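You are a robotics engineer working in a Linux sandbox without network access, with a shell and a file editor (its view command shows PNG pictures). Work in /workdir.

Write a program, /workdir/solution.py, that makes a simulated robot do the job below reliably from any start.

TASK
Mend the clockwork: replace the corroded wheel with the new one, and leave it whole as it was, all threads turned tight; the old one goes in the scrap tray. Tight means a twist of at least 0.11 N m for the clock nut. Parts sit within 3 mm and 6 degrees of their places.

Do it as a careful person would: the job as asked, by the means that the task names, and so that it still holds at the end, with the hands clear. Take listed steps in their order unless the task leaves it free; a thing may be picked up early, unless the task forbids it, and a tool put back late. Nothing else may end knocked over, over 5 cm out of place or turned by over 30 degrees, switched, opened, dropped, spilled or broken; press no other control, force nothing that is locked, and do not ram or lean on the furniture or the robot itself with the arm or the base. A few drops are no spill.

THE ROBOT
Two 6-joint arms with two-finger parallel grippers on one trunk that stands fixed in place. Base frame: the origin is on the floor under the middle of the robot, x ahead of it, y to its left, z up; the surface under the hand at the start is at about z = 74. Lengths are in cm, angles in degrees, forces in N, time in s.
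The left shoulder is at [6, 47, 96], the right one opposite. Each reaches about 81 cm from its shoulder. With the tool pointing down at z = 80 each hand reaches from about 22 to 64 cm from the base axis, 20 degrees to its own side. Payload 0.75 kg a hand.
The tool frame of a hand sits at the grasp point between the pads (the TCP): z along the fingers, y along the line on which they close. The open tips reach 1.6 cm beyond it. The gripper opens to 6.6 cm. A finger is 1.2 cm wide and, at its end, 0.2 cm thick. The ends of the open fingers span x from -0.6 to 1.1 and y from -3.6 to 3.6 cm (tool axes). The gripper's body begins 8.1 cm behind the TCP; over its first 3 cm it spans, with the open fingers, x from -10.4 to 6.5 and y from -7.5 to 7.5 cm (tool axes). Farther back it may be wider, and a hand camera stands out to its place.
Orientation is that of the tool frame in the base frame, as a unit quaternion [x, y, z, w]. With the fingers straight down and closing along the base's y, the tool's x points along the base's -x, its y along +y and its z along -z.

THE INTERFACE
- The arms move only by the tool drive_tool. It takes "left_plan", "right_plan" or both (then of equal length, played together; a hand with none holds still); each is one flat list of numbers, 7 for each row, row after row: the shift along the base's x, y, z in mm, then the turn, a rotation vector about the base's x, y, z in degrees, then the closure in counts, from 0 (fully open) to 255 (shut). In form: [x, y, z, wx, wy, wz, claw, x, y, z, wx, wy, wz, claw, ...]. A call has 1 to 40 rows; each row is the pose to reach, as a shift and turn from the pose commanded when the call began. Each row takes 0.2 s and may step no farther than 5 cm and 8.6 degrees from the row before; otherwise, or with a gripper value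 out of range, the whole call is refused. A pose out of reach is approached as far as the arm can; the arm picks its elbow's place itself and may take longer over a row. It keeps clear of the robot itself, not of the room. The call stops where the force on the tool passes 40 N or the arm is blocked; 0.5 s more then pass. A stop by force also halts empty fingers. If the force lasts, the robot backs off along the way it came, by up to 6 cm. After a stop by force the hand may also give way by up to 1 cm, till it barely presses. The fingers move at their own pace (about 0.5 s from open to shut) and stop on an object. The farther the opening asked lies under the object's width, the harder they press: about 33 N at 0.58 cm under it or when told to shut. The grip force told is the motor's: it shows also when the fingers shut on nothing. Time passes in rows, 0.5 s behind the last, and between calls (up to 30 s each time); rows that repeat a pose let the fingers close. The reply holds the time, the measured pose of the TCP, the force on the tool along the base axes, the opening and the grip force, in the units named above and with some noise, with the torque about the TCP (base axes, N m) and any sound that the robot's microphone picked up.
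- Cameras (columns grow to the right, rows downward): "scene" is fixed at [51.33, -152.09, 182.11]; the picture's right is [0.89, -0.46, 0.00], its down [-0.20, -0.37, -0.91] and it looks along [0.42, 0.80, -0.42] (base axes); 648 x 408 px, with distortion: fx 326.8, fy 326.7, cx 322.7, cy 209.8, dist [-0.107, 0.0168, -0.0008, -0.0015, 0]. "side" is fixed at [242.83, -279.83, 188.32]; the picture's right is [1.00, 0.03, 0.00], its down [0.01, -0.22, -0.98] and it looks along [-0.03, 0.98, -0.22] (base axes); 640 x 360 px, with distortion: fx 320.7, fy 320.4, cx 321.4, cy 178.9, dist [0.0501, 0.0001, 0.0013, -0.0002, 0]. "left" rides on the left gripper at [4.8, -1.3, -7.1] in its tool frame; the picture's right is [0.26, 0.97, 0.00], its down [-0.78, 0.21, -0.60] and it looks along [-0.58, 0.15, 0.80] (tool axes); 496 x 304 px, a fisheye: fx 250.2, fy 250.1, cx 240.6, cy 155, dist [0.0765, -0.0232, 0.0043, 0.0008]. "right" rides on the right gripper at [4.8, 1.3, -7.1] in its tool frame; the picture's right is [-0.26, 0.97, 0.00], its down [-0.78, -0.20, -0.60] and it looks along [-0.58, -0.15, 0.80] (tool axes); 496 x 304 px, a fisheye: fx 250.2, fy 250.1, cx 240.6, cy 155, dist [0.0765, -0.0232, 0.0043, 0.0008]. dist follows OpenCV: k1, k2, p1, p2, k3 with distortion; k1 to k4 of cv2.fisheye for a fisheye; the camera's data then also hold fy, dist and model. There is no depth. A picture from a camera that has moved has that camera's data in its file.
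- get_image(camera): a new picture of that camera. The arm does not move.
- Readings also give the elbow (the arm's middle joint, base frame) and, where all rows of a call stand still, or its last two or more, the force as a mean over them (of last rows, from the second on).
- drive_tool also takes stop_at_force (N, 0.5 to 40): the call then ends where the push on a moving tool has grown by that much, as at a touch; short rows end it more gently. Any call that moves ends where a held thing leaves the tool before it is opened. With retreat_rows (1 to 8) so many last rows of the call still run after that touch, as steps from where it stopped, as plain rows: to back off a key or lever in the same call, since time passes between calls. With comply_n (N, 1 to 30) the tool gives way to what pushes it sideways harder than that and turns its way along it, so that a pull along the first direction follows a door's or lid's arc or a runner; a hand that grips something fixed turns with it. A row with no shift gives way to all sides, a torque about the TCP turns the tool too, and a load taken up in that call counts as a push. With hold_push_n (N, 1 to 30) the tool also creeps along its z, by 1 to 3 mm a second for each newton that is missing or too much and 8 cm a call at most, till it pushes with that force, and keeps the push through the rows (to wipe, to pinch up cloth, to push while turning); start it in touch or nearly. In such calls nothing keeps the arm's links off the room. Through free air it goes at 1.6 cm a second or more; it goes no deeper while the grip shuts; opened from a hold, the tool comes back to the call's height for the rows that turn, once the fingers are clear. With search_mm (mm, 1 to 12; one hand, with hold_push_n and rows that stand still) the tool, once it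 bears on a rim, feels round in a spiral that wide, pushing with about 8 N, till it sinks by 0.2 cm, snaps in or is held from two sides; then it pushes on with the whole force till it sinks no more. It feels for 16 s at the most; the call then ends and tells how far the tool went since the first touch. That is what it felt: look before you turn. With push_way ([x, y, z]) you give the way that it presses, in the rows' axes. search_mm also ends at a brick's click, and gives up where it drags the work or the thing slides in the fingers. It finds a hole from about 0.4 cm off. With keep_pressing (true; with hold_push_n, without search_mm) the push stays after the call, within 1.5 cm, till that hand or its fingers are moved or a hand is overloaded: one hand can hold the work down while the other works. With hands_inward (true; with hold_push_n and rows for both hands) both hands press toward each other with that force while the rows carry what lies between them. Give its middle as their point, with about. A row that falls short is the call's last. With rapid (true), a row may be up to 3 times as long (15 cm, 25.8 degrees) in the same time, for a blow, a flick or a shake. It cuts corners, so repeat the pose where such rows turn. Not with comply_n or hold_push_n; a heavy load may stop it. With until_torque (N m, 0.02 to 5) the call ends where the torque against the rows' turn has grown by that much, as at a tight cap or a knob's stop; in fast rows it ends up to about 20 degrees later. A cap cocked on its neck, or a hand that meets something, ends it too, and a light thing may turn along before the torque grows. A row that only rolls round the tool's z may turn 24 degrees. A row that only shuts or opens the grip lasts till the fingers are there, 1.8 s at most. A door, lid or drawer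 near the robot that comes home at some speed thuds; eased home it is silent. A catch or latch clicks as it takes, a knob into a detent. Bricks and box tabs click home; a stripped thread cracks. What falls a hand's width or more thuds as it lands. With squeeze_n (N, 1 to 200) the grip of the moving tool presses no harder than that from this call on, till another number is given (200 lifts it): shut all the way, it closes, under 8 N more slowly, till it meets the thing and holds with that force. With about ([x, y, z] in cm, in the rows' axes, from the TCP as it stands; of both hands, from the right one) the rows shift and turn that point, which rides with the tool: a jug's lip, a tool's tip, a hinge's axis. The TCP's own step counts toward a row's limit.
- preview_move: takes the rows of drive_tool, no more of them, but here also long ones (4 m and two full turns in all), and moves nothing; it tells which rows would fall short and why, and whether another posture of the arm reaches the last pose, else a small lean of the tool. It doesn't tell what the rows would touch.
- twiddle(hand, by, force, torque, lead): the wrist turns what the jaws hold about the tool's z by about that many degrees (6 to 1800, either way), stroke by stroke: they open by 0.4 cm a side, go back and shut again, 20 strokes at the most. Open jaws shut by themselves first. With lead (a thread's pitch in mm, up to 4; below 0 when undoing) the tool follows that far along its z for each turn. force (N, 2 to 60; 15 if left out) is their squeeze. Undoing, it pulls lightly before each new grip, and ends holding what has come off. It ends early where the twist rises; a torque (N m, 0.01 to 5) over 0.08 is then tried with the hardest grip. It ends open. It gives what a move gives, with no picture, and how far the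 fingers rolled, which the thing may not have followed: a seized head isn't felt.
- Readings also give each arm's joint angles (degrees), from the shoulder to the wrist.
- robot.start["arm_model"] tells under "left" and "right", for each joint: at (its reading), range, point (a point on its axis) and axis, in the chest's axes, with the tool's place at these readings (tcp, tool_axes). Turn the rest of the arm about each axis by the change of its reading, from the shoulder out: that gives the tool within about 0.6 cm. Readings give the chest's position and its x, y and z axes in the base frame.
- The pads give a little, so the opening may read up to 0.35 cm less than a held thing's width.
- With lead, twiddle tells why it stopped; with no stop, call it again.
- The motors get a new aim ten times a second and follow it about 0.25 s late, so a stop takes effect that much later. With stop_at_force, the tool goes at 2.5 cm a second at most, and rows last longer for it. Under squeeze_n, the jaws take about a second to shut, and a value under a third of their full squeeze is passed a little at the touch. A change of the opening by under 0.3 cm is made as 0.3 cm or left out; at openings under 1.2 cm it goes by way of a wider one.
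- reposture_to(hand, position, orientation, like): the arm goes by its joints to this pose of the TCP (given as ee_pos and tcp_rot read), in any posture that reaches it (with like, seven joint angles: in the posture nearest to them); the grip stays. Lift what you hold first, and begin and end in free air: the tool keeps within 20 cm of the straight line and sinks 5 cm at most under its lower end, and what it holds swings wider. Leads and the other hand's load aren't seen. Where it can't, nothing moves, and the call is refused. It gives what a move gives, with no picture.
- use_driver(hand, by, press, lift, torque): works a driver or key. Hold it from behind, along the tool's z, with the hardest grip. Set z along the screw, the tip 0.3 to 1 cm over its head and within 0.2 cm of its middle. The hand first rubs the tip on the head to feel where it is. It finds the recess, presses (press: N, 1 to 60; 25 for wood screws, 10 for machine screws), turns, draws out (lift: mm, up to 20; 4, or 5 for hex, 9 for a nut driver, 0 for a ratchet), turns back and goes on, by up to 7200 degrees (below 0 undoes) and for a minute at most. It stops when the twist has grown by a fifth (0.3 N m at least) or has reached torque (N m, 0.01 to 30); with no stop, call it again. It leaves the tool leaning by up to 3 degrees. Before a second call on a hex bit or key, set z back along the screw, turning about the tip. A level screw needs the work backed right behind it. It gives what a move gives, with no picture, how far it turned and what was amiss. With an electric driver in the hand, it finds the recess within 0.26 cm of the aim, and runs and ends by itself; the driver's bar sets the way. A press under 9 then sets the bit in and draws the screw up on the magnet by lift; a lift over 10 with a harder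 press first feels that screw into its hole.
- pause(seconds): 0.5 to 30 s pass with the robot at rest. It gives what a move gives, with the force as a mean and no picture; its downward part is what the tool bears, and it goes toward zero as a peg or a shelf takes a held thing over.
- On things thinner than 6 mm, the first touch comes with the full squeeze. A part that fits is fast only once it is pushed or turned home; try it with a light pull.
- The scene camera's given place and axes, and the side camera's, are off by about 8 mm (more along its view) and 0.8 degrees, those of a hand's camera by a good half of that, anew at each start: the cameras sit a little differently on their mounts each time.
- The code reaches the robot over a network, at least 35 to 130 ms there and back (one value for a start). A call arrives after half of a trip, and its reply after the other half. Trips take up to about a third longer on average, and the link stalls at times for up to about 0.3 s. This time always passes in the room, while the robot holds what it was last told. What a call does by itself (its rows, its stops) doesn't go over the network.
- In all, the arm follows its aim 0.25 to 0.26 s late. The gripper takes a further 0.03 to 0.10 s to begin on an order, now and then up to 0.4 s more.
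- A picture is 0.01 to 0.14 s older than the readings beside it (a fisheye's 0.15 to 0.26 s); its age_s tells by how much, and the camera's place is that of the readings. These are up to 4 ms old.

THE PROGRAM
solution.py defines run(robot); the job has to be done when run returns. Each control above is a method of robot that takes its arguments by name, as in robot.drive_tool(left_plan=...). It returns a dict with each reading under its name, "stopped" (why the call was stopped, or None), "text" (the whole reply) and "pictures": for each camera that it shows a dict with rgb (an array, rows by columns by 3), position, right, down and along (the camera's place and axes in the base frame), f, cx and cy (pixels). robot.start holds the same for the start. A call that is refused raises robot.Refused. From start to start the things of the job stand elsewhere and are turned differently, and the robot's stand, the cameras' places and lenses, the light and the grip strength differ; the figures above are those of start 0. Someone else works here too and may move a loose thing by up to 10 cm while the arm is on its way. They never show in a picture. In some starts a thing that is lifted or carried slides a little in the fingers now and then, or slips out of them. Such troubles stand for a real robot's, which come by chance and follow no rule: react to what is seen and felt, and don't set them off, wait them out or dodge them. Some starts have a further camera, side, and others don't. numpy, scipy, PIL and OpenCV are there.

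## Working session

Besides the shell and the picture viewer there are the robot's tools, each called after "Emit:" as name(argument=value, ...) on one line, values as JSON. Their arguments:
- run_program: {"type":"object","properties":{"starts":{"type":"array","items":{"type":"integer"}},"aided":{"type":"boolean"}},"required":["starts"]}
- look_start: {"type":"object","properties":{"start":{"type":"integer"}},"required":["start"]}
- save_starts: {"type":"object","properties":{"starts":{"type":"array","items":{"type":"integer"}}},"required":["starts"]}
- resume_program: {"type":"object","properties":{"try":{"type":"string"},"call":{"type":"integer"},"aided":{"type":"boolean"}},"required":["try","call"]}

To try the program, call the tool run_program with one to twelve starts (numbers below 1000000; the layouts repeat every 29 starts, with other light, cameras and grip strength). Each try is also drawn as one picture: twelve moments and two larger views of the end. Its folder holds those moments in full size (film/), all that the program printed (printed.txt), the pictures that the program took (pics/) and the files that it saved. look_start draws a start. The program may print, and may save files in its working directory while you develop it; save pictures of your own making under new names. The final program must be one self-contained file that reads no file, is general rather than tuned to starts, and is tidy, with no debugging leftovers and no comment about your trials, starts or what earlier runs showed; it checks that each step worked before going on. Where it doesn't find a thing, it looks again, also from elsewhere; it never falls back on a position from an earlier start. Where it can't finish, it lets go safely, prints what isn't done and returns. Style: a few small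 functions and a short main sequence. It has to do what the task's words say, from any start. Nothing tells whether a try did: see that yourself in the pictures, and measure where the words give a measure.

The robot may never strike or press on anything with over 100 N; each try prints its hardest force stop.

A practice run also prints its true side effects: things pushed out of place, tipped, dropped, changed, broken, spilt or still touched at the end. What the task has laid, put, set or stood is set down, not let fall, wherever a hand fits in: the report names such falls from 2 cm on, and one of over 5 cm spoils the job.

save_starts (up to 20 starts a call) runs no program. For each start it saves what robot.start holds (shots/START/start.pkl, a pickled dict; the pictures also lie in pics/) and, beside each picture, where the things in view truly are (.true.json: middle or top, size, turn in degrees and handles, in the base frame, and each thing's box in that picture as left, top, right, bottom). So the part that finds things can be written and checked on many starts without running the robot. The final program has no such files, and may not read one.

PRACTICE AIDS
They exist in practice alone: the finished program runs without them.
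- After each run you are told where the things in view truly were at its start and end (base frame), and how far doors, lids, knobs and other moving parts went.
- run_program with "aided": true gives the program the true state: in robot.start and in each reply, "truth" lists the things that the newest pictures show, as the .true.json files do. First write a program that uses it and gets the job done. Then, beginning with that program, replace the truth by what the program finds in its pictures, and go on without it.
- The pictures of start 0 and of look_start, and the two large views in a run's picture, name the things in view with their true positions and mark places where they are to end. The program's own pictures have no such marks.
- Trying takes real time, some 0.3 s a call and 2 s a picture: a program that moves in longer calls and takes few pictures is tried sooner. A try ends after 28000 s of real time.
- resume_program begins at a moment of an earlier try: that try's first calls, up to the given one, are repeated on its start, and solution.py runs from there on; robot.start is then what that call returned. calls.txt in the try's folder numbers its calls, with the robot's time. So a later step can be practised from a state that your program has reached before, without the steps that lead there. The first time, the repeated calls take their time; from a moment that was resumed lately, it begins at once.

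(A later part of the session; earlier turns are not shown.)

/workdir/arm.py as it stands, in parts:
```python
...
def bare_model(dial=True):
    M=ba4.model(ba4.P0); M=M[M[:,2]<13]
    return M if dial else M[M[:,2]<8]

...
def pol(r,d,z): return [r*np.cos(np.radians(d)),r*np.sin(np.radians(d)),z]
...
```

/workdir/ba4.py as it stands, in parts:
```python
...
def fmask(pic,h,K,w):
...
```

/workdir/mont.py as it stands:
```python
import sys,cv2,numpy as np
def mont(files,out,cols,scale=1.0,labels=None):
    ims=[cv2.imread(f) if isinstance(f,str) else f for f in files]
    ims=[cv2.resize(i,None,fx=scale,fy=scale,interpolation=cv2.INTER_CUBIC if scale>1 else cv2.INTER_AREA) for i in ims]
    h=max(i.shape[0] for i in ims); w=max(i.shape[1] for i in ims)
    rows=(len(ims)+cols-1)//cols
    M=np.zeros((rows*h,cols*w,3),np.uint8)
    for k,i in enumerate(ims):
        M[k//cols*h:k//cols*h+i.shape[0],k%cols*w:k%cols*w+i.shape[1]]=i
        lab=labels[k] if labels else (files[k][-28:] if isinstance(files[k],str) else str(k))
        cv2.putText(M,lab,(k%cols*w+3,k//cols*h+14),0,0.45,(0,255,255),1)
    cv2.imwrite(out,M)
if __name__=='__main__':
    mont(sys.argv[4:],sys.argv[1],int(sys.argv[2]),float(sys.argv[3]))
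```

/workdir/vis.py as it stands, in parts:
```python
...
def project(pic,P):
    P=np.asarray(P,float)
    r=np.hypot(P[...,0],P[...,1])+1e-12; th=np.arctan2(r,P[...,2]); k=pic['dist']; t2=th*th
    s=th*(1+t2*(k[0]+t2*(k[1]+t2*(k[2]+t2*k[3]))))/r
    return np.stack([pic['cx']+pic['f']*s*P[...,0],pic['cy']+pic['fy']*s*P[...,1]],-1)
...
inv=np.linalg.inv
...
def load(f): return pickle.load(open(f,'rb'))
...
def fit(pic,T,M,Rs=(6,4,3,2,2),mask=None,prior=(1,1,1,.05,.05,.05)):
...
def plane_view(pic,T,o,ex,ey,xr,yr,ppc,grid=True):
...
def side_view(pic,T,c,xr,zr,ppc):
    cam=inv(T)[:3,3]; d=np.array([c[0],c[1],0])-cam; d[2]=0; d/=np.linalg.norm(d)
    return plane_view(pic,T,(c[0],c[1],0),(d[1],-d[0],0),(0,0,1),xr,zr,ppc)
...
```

View /workdir/v/m1.png

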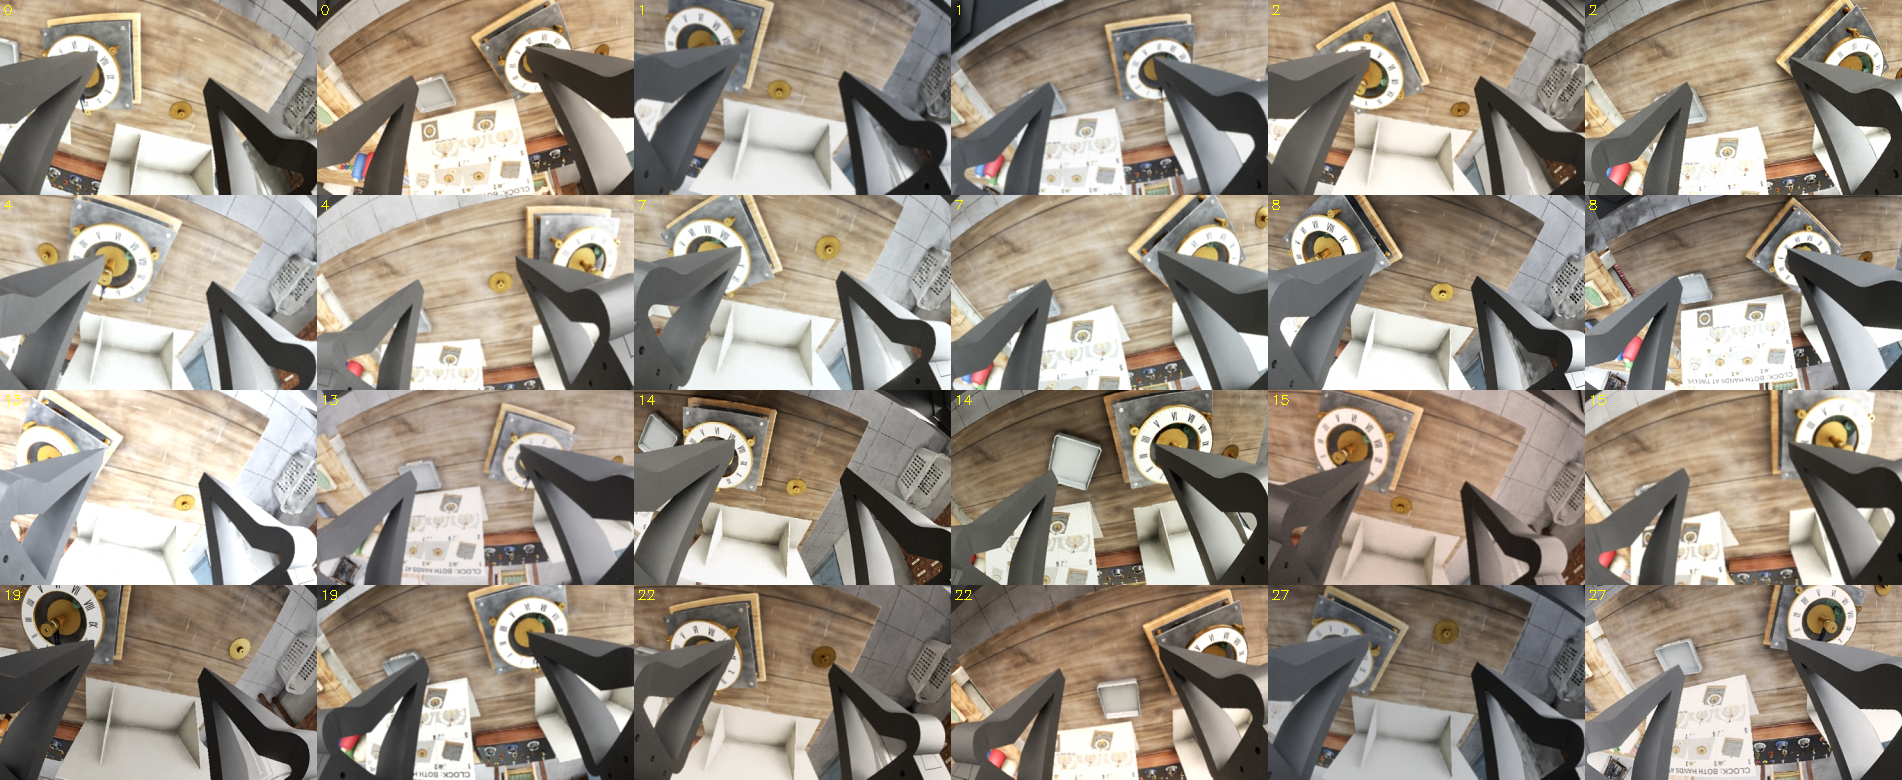

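```bash
cd /workdir; cat > g1.py <<'EOF'
from arm import *
from mont import mont
h,C,az,off,K,m,slack,aim=load('state_oldheld.pkl')
def clockT(d,M,C=C):
    cam=d['pose']@K; pic=d['pic']; mask=ba4.fmask(pic,h,K,d['read'][h+'_gripper_width']); T=inv(cam)@C
    for R in ((8,6,4),(4,3,2,2)): T,ok,res=fit(pic,T,M[ba4.vis(T,M)],R,mask=mask,prior=(.3,.3,.3,.003,.003,.1))
    return T
if __name__=='__main__':
    d=load('runs/019_start3/snap_000.pkl'); T=clockT(d,bare_model())
    a=plane_view(d['pic'],T,(0,0,9.7),(1,0,0),(0,1,0),(-10,10),(-10,10),45)
    ims=[a]
    d=load('runs/020_start3/snap_011.pkl'); T=clockT(d,bare_model(False))
    b=side_view(d['pic'],T,pol(8.6,215,0),(-2.5,2.5),(5.5,11.5),75)
    d=load('runs/020_start3/snap_013.pkl'); T=clockT(d,bare_model(False))
    c=side_view(d['pic'],T,pol(8.6,215,0),(-2.5,2.5),(5.5,11.5),75)
    d=load('runs/020_start3/snap_004.pkl'); T=clockT(d,bare_model(False))
    e=side_view(d['pic'],T,pol(8.6,215,0),(-2.5,2.5),(5.5,11.5),75)
    f=side_view(d['pic'],T,pol(8.6,90,0),(-2.5,2.5),(5.5,11.5),75)
    cv2.imwrite('v/m1.png',np.hstack([a,np.vstack([np.hstack([b,c]),np.hstack([e,f])])[:900]]))
EOF
python3 g1.py
```

```text
(no output)
```

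View /workdir/v/m1.png

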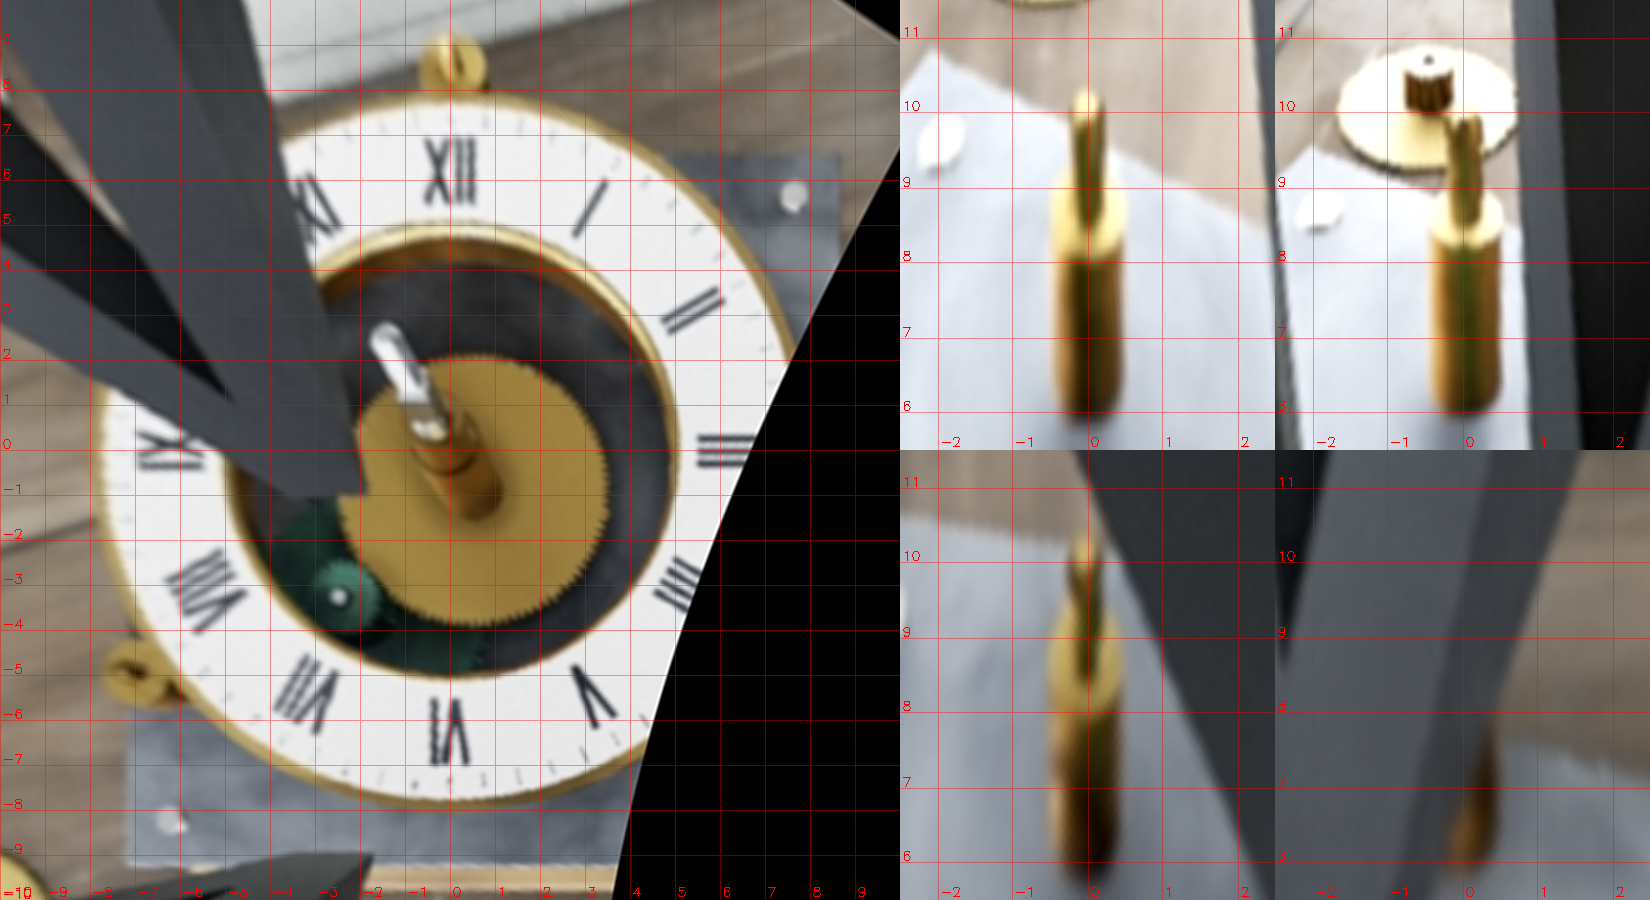

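```bash
cd /workdir; cat > g2.py <<'EOF'
from g1 import *
ds=[load(f) for f in ['runs/019_start3/snap_000.pkl','runs/017_start3/snap_000.pkl','runs/016_start3/snap_029.pkl','runs/016_start3/snap_022.pkl']+[f'runs/016_start3/snap_{n:03d}.pkl' for n in (6,7,8,9)]]
Ts=[clockT(d,bare_model()) for d in ds]; ims=[]
for k in range(1,13):
    a=np.radians(90-30*k); u=np.array([np.cos(a),np.sin(a),0]); t=np.array([np.sin(a),-np.cos(a),0]); acc=[]
    for d,T in zip(ds,Ts):
        uv=project(d['pic'],ap(T,[6.2*u+s*t+r*u+[0,0,9.7] for s in (-1,1) for r in (-1,1)])); mk=ba4.fmask(d['pic'],h,K,d['read'][h+'_gripper_width'])
        if (uv<2).any() or (uv>[493,301]).any() or mk[uv[:,1].astype(int),uv[:,0].astype(int)].any(): continue
        acc.append(plane_view(d['pic'],T,(0,0,9.7),t,u,(-1.2,1.2),(5,8),100,False).astype(float))
    im=np.mean(acc,0).astype(np.uint8); pr=im[120:230,:,2].mean(0); g=np.gradient(gaussian_filter1d(pr,2)); th=(pr.max()+pr.min())/2; dark=np.where(pr<th+20)[0]
    print(k,len(acc),dark[0]/100-1.2,dark[-1]/100-1.2)
    for x in range(20,240,50): im[:,x]=(0,0,255)
    for y in range(0,300,50): im[y,:8]=(0,0,255)
    ims.append(im)
mont(ims,'v/m1.png',6,1,[str(k) for k in range(1,13)])
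EOF
python3 g2.py
cat > g3.py <<'EOF'
from g1 import *
ims=[]
d=load('runs/020_start3/snap_011.pkl'); T=clockT(d,bare_model(False)); P=(-2.94,-2.94)
ims+=[plane_view(d['pic'],T,(*P,z),(1,0,0),(0,1,0),(-3.6,3.6),(-3.6,3.6),60) for z in (7.2,8.5)]
d=load('runs/020_start3/snap_004.pkl'); T=clockT(d,bare_model(False))
ims+=[plane_view(d['pic'],T,(0,0,z),(1,0,0),(0,1,0),(-3.6,3.6),(-3.6,3.6),60) for z in (7.9,11.1)]
d=load('runs/017_start3/snap_002.pkl'); T=clockT(d,bare_model())
ims+=[side_view(d['pic'],T,(0,0),(-3.6,3.6),(7,14.2),60)]
d=load('runs/020_start3/snap_013.pkl'); T=clockT(d,bare_model(False))
ims+=[side_view(d['pic'],T,P,(-3.6,3.6),(4,11.2),60)]
d=load('runs/020_start3/snap_005.pkl'); T=clockT(d,bare_model(False))
ims+=[side_view(d['pic'],T,(0,0),(-3.6,3.6),(7,14.2),60)]
mont(ims,'v/m2.png',4,1,['']*8)
EOF
python3 g3.py
```

```text
1 6 -0.09999999999999987 0.1100000000000001
2 4 -0.22999999999999998 0.25
3 5 -0.37 0.3900000000000001
4 6 -0.5 0.53
5 2 -0.25 0.29000000000000004
6 3 -0.38 0.45999999999999996
7 3 -0.5399999999999999 0.5800000000000001
8 2 -0.71 0.72
9 4 -0.44999999999999996 0.3500000000000001
10 3 -0.22999999999999998 0.22999999999999998
11 2 -0.38 0.43999999999999995
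12 6 -0.5599999999999999 0.5700000000000001
```

View /workdir/v/m1.png

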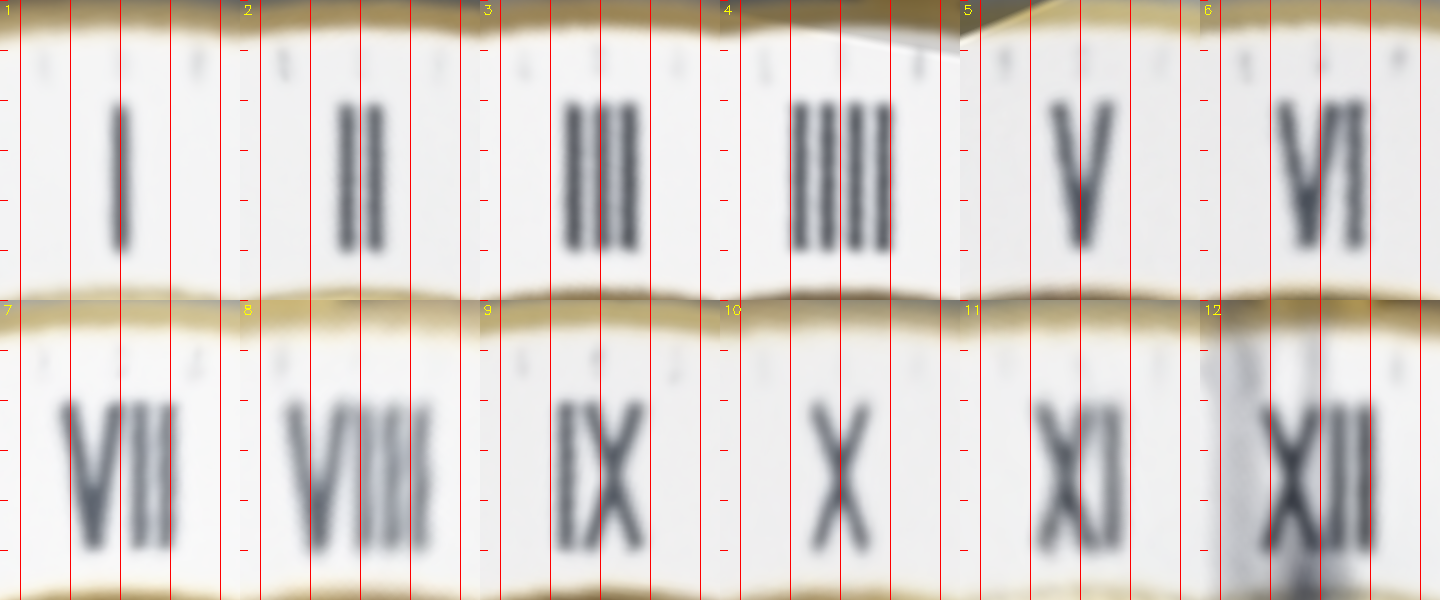

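View /workdir/v/m2.png

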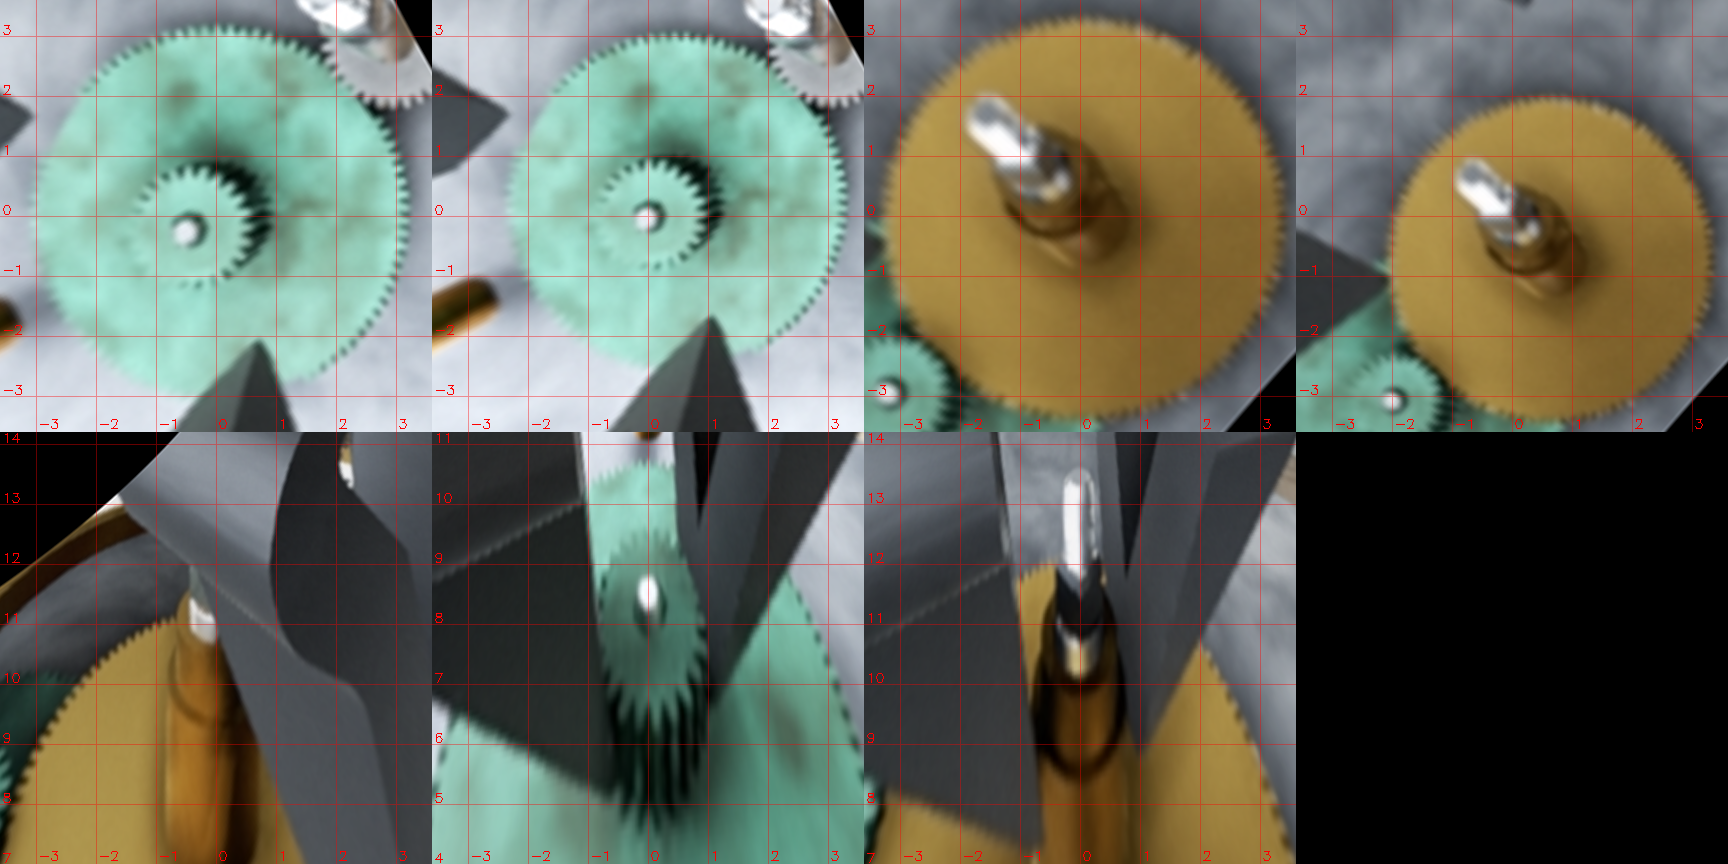

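```bash
cd /workdir; ls runs/020_start3/film; python3 - <<'EOF'
import cv2,glob,json
from mont import mont
ims=[]
for s,box in ((15,None),(0,None),(12,None),(24,None)):
    for c in ('scene','side'):
        f=glob.glob(f'shots/{s}/pics/*_{c}.png')
        if not f: continue
        T=json.load(open(f[0].replace('.png','.true.json')))['things']; b=[t for t in T if t['name']=='clock movement']
        if not b: continue
        l,t,r,bt=b[0]['box']; w=int((r-l)*1.6)+10; im=cv2.getRectSubPix(cv2.imread(f[0]),(2*w,int(1.6*w)),((l+r)/2,t-w*.15)); ims.append(cv2.resize(im,(600,480),interpolation=cv2.INTER_CUBIC))
mont(ims,'v/m1.png',3,1,['']*len(ims))
for s in range(29):
    for f in glob.glob(f'shots/{s}/pics/*.true.json'):
        for t in json.load(open(f))['things']:
            if t['name'] not in ('clock movement','clock nut','corroded wheel','dial ring','hour hand','hour wheel','minute hand','new wheel','scrap tray') and s in(0,15,12): print(s,t)
EOF
```

```text
00_211s.png
01_223s.png
02_235s.png
03_248s.png
04_263s.png
05_277s.png
06_292s.png
07_308s.png
08_324s.png
09_342s.png
10_360s.png
11_376s.png
```

View /workdir/v/m1.png

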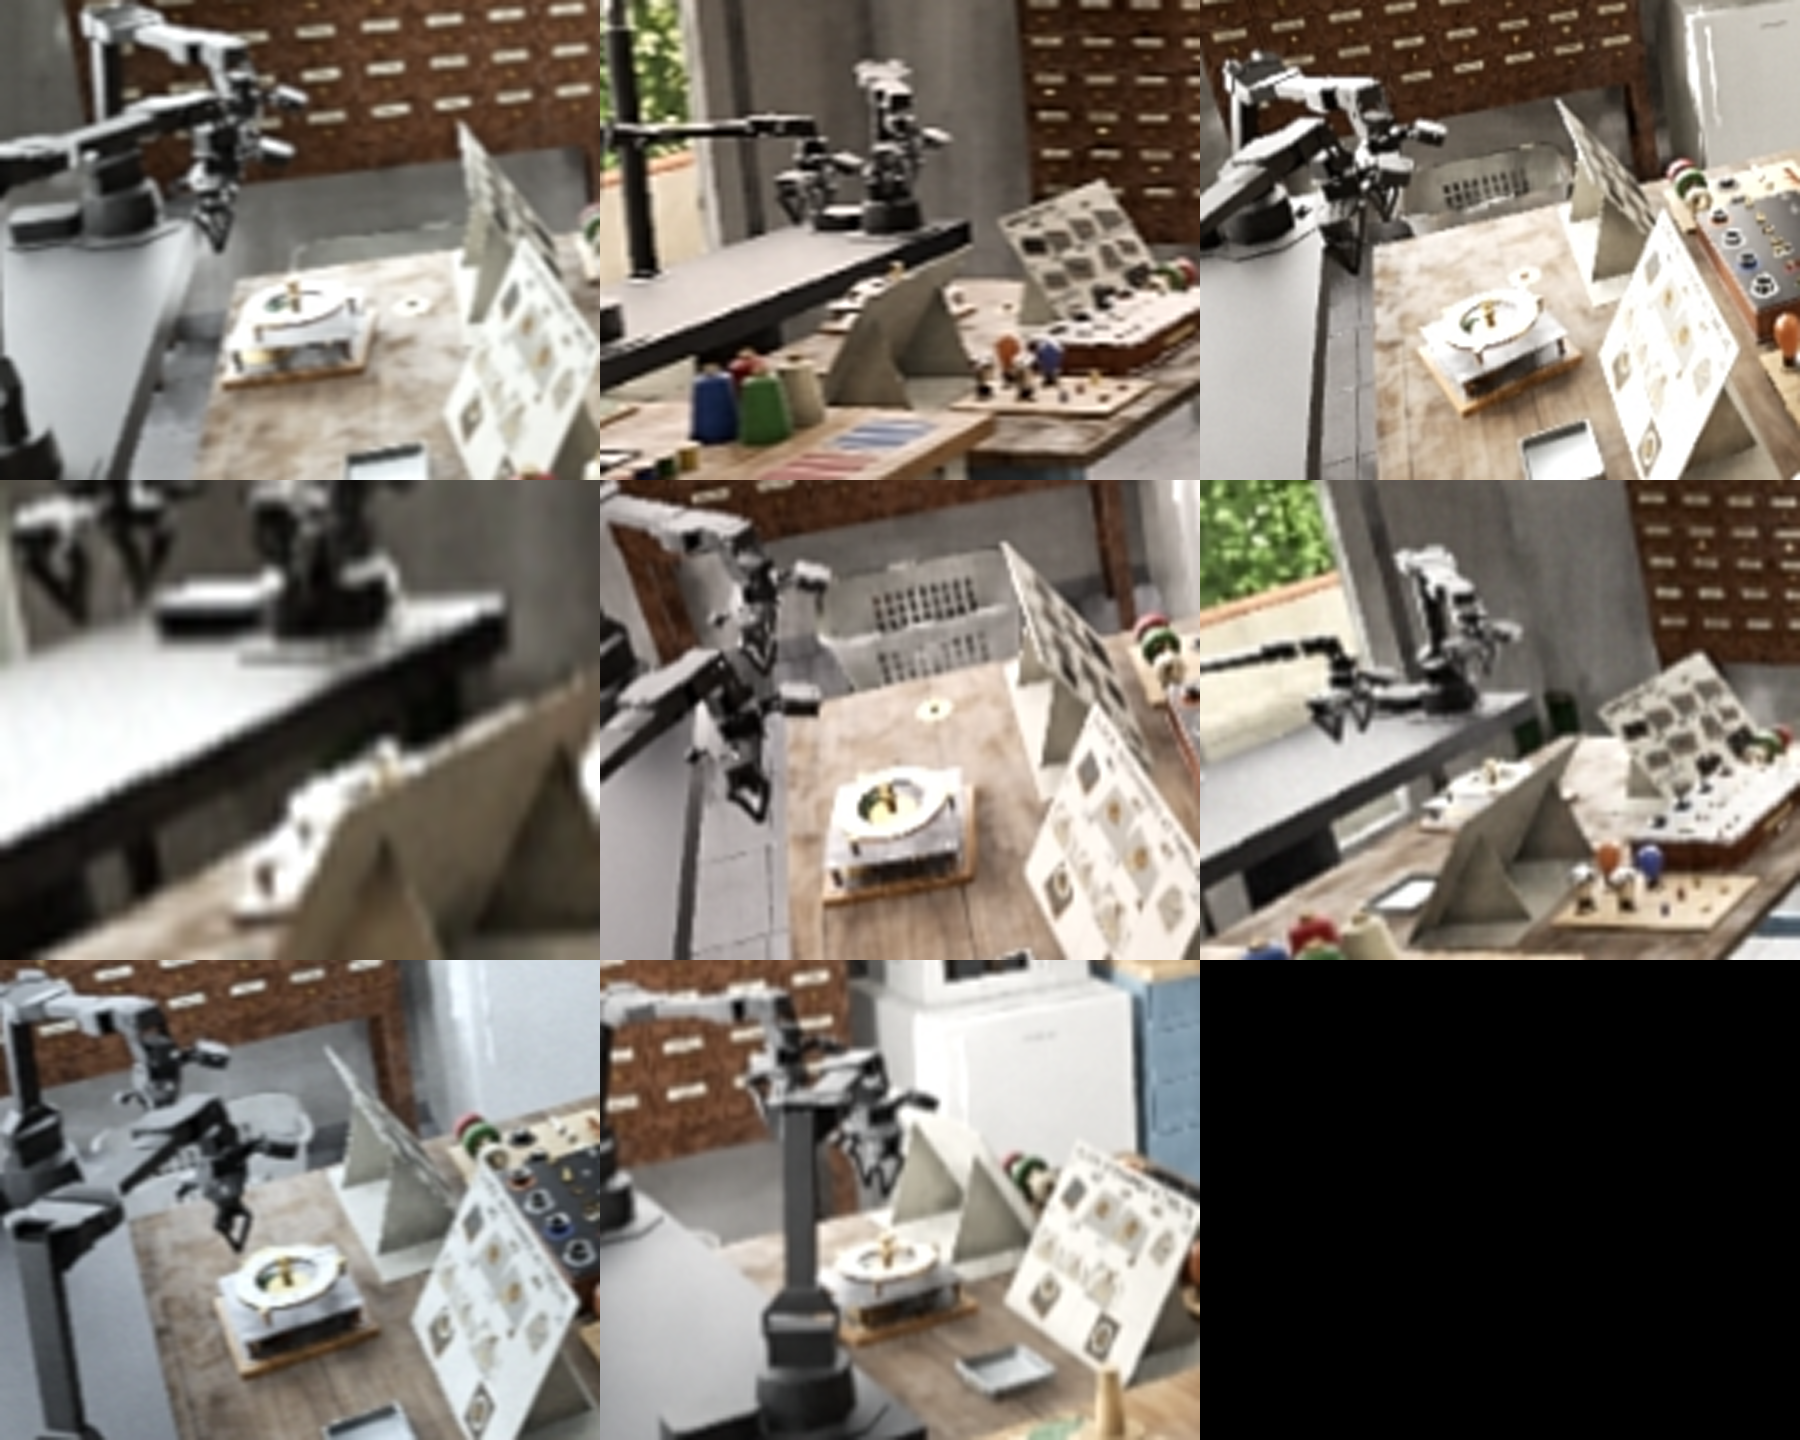

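View /workdir/runs/020_start3/film.png

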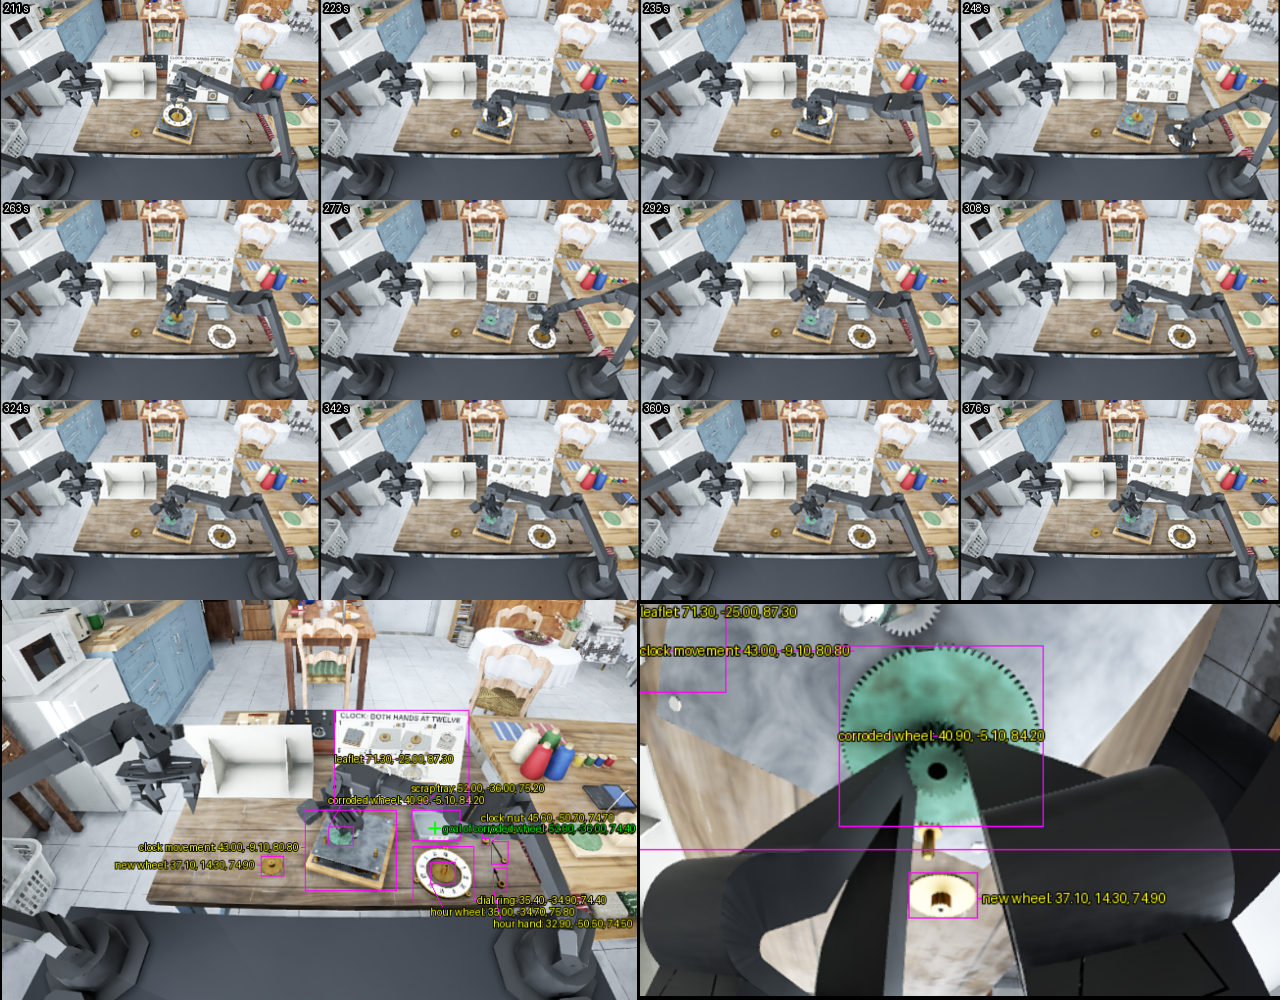

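```bash
cd /workdir; python3 - <<'EOF'
import pickle,numpy as np
d=pickle.load(open('shots/3/start.pkl','rb'))
for k,v in d['arm_model']['right'].items(): print(k,v)
print([k for k in d])
print(d['pictures']['right'].keys())
EOF
python3 - <<'EOF'
import sys; sys.path.insert(0,'/workdir')
import os; os.chdir('/workdir')
from g1 import *
from mont import mont
# hands and nut: side and top views while still on the clock / on the table
ims=[]
for n,z in ((16,12.3),(16,11.6),(23,11.2),(23,10.5)):
    d=load(f'runs/016_start3/snap_{n:03d}.pkl'); T=clockT(d,bare_model())
    ims.append(plane_view(d['pic'],T,(0,0,z),(1,0,0),(0,1,0),(-2,2),(-2,8),80))
for n,z in ((15,11.6),(22,10.5)):
    d=load(f'runs/016_start3/snap_{n:03d}.pkl'); T=clockT(d,bare_model())
    ims.append(plane_view(d['pic'],T,(0,0,z),(1,0,0),(0,1,0),(-2,2),(-2,8),80))
mont(ims,'v/m1.png',6,1,['']*6)
EOF
```

```text
at [37.83, -3.65, 0.0, 86.42, -0.01, 98.38, 37.65]
range [[-175.0, 175.0], [-104.0, 70.0], [0.0, 0.0], [2.0, 178.0], [-175.0, 175.0], [-105.0, 126.0], [-175.0, 175.0]]
point [[6.0, -47.0, -4.8], [6.0, -47.0, 0.0], [6.0, -47.0, 0.0], [9.19, -44.53, 30.32], [24.86, -32.35, 32.83], [32.69, -26.27, 34.09], [32.53, -26.4, 23.62]]
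axis [[0.0, 0.0, 1.0], [-0.6134, 0.7898, 0.0], [0.0, 0.0, 0.0], [-0.6134, 0.7898, 0.0], [0.7835, 0.6085, 0.1257], [-0.6134, 0.7898, -0.0002], [-0.0158, -0.0125, -0.9998]]
slides [False, False, False, False, False, False, False]
tcp [32.38, -26.52, 14.12]
tool_axes [[-0.9999, -0.0023, 0.0151], [-0.0025, 0.9999, -0.0125], [-0.015, -0.0125, -0.9998]]
['stopped', 'text', 'clock', 'left_ee_pos', 'left_tcp_rot', 'left_ft_force', 'left_wrist_torque', 'left_gripper_width', 'left_grip_force', 'left_joint angles', 'left_elbow', 'right_ee_pos', 'right_tcp_rot', 'right_ft_force', 'right_wrist_torque', 'right_gripper_width', 'right_grip_force', 'right_joint angles', 'right_elbow', 'chest position', 'chest axes', 'head pan, tilt', 'pictures', 'arm_model']
dict_keys(['position', 'right', 'down', 'along', 'f', 'cx', 'cy', 'fy', 'dist', 'model', 'age_s', 'rgb'])
```

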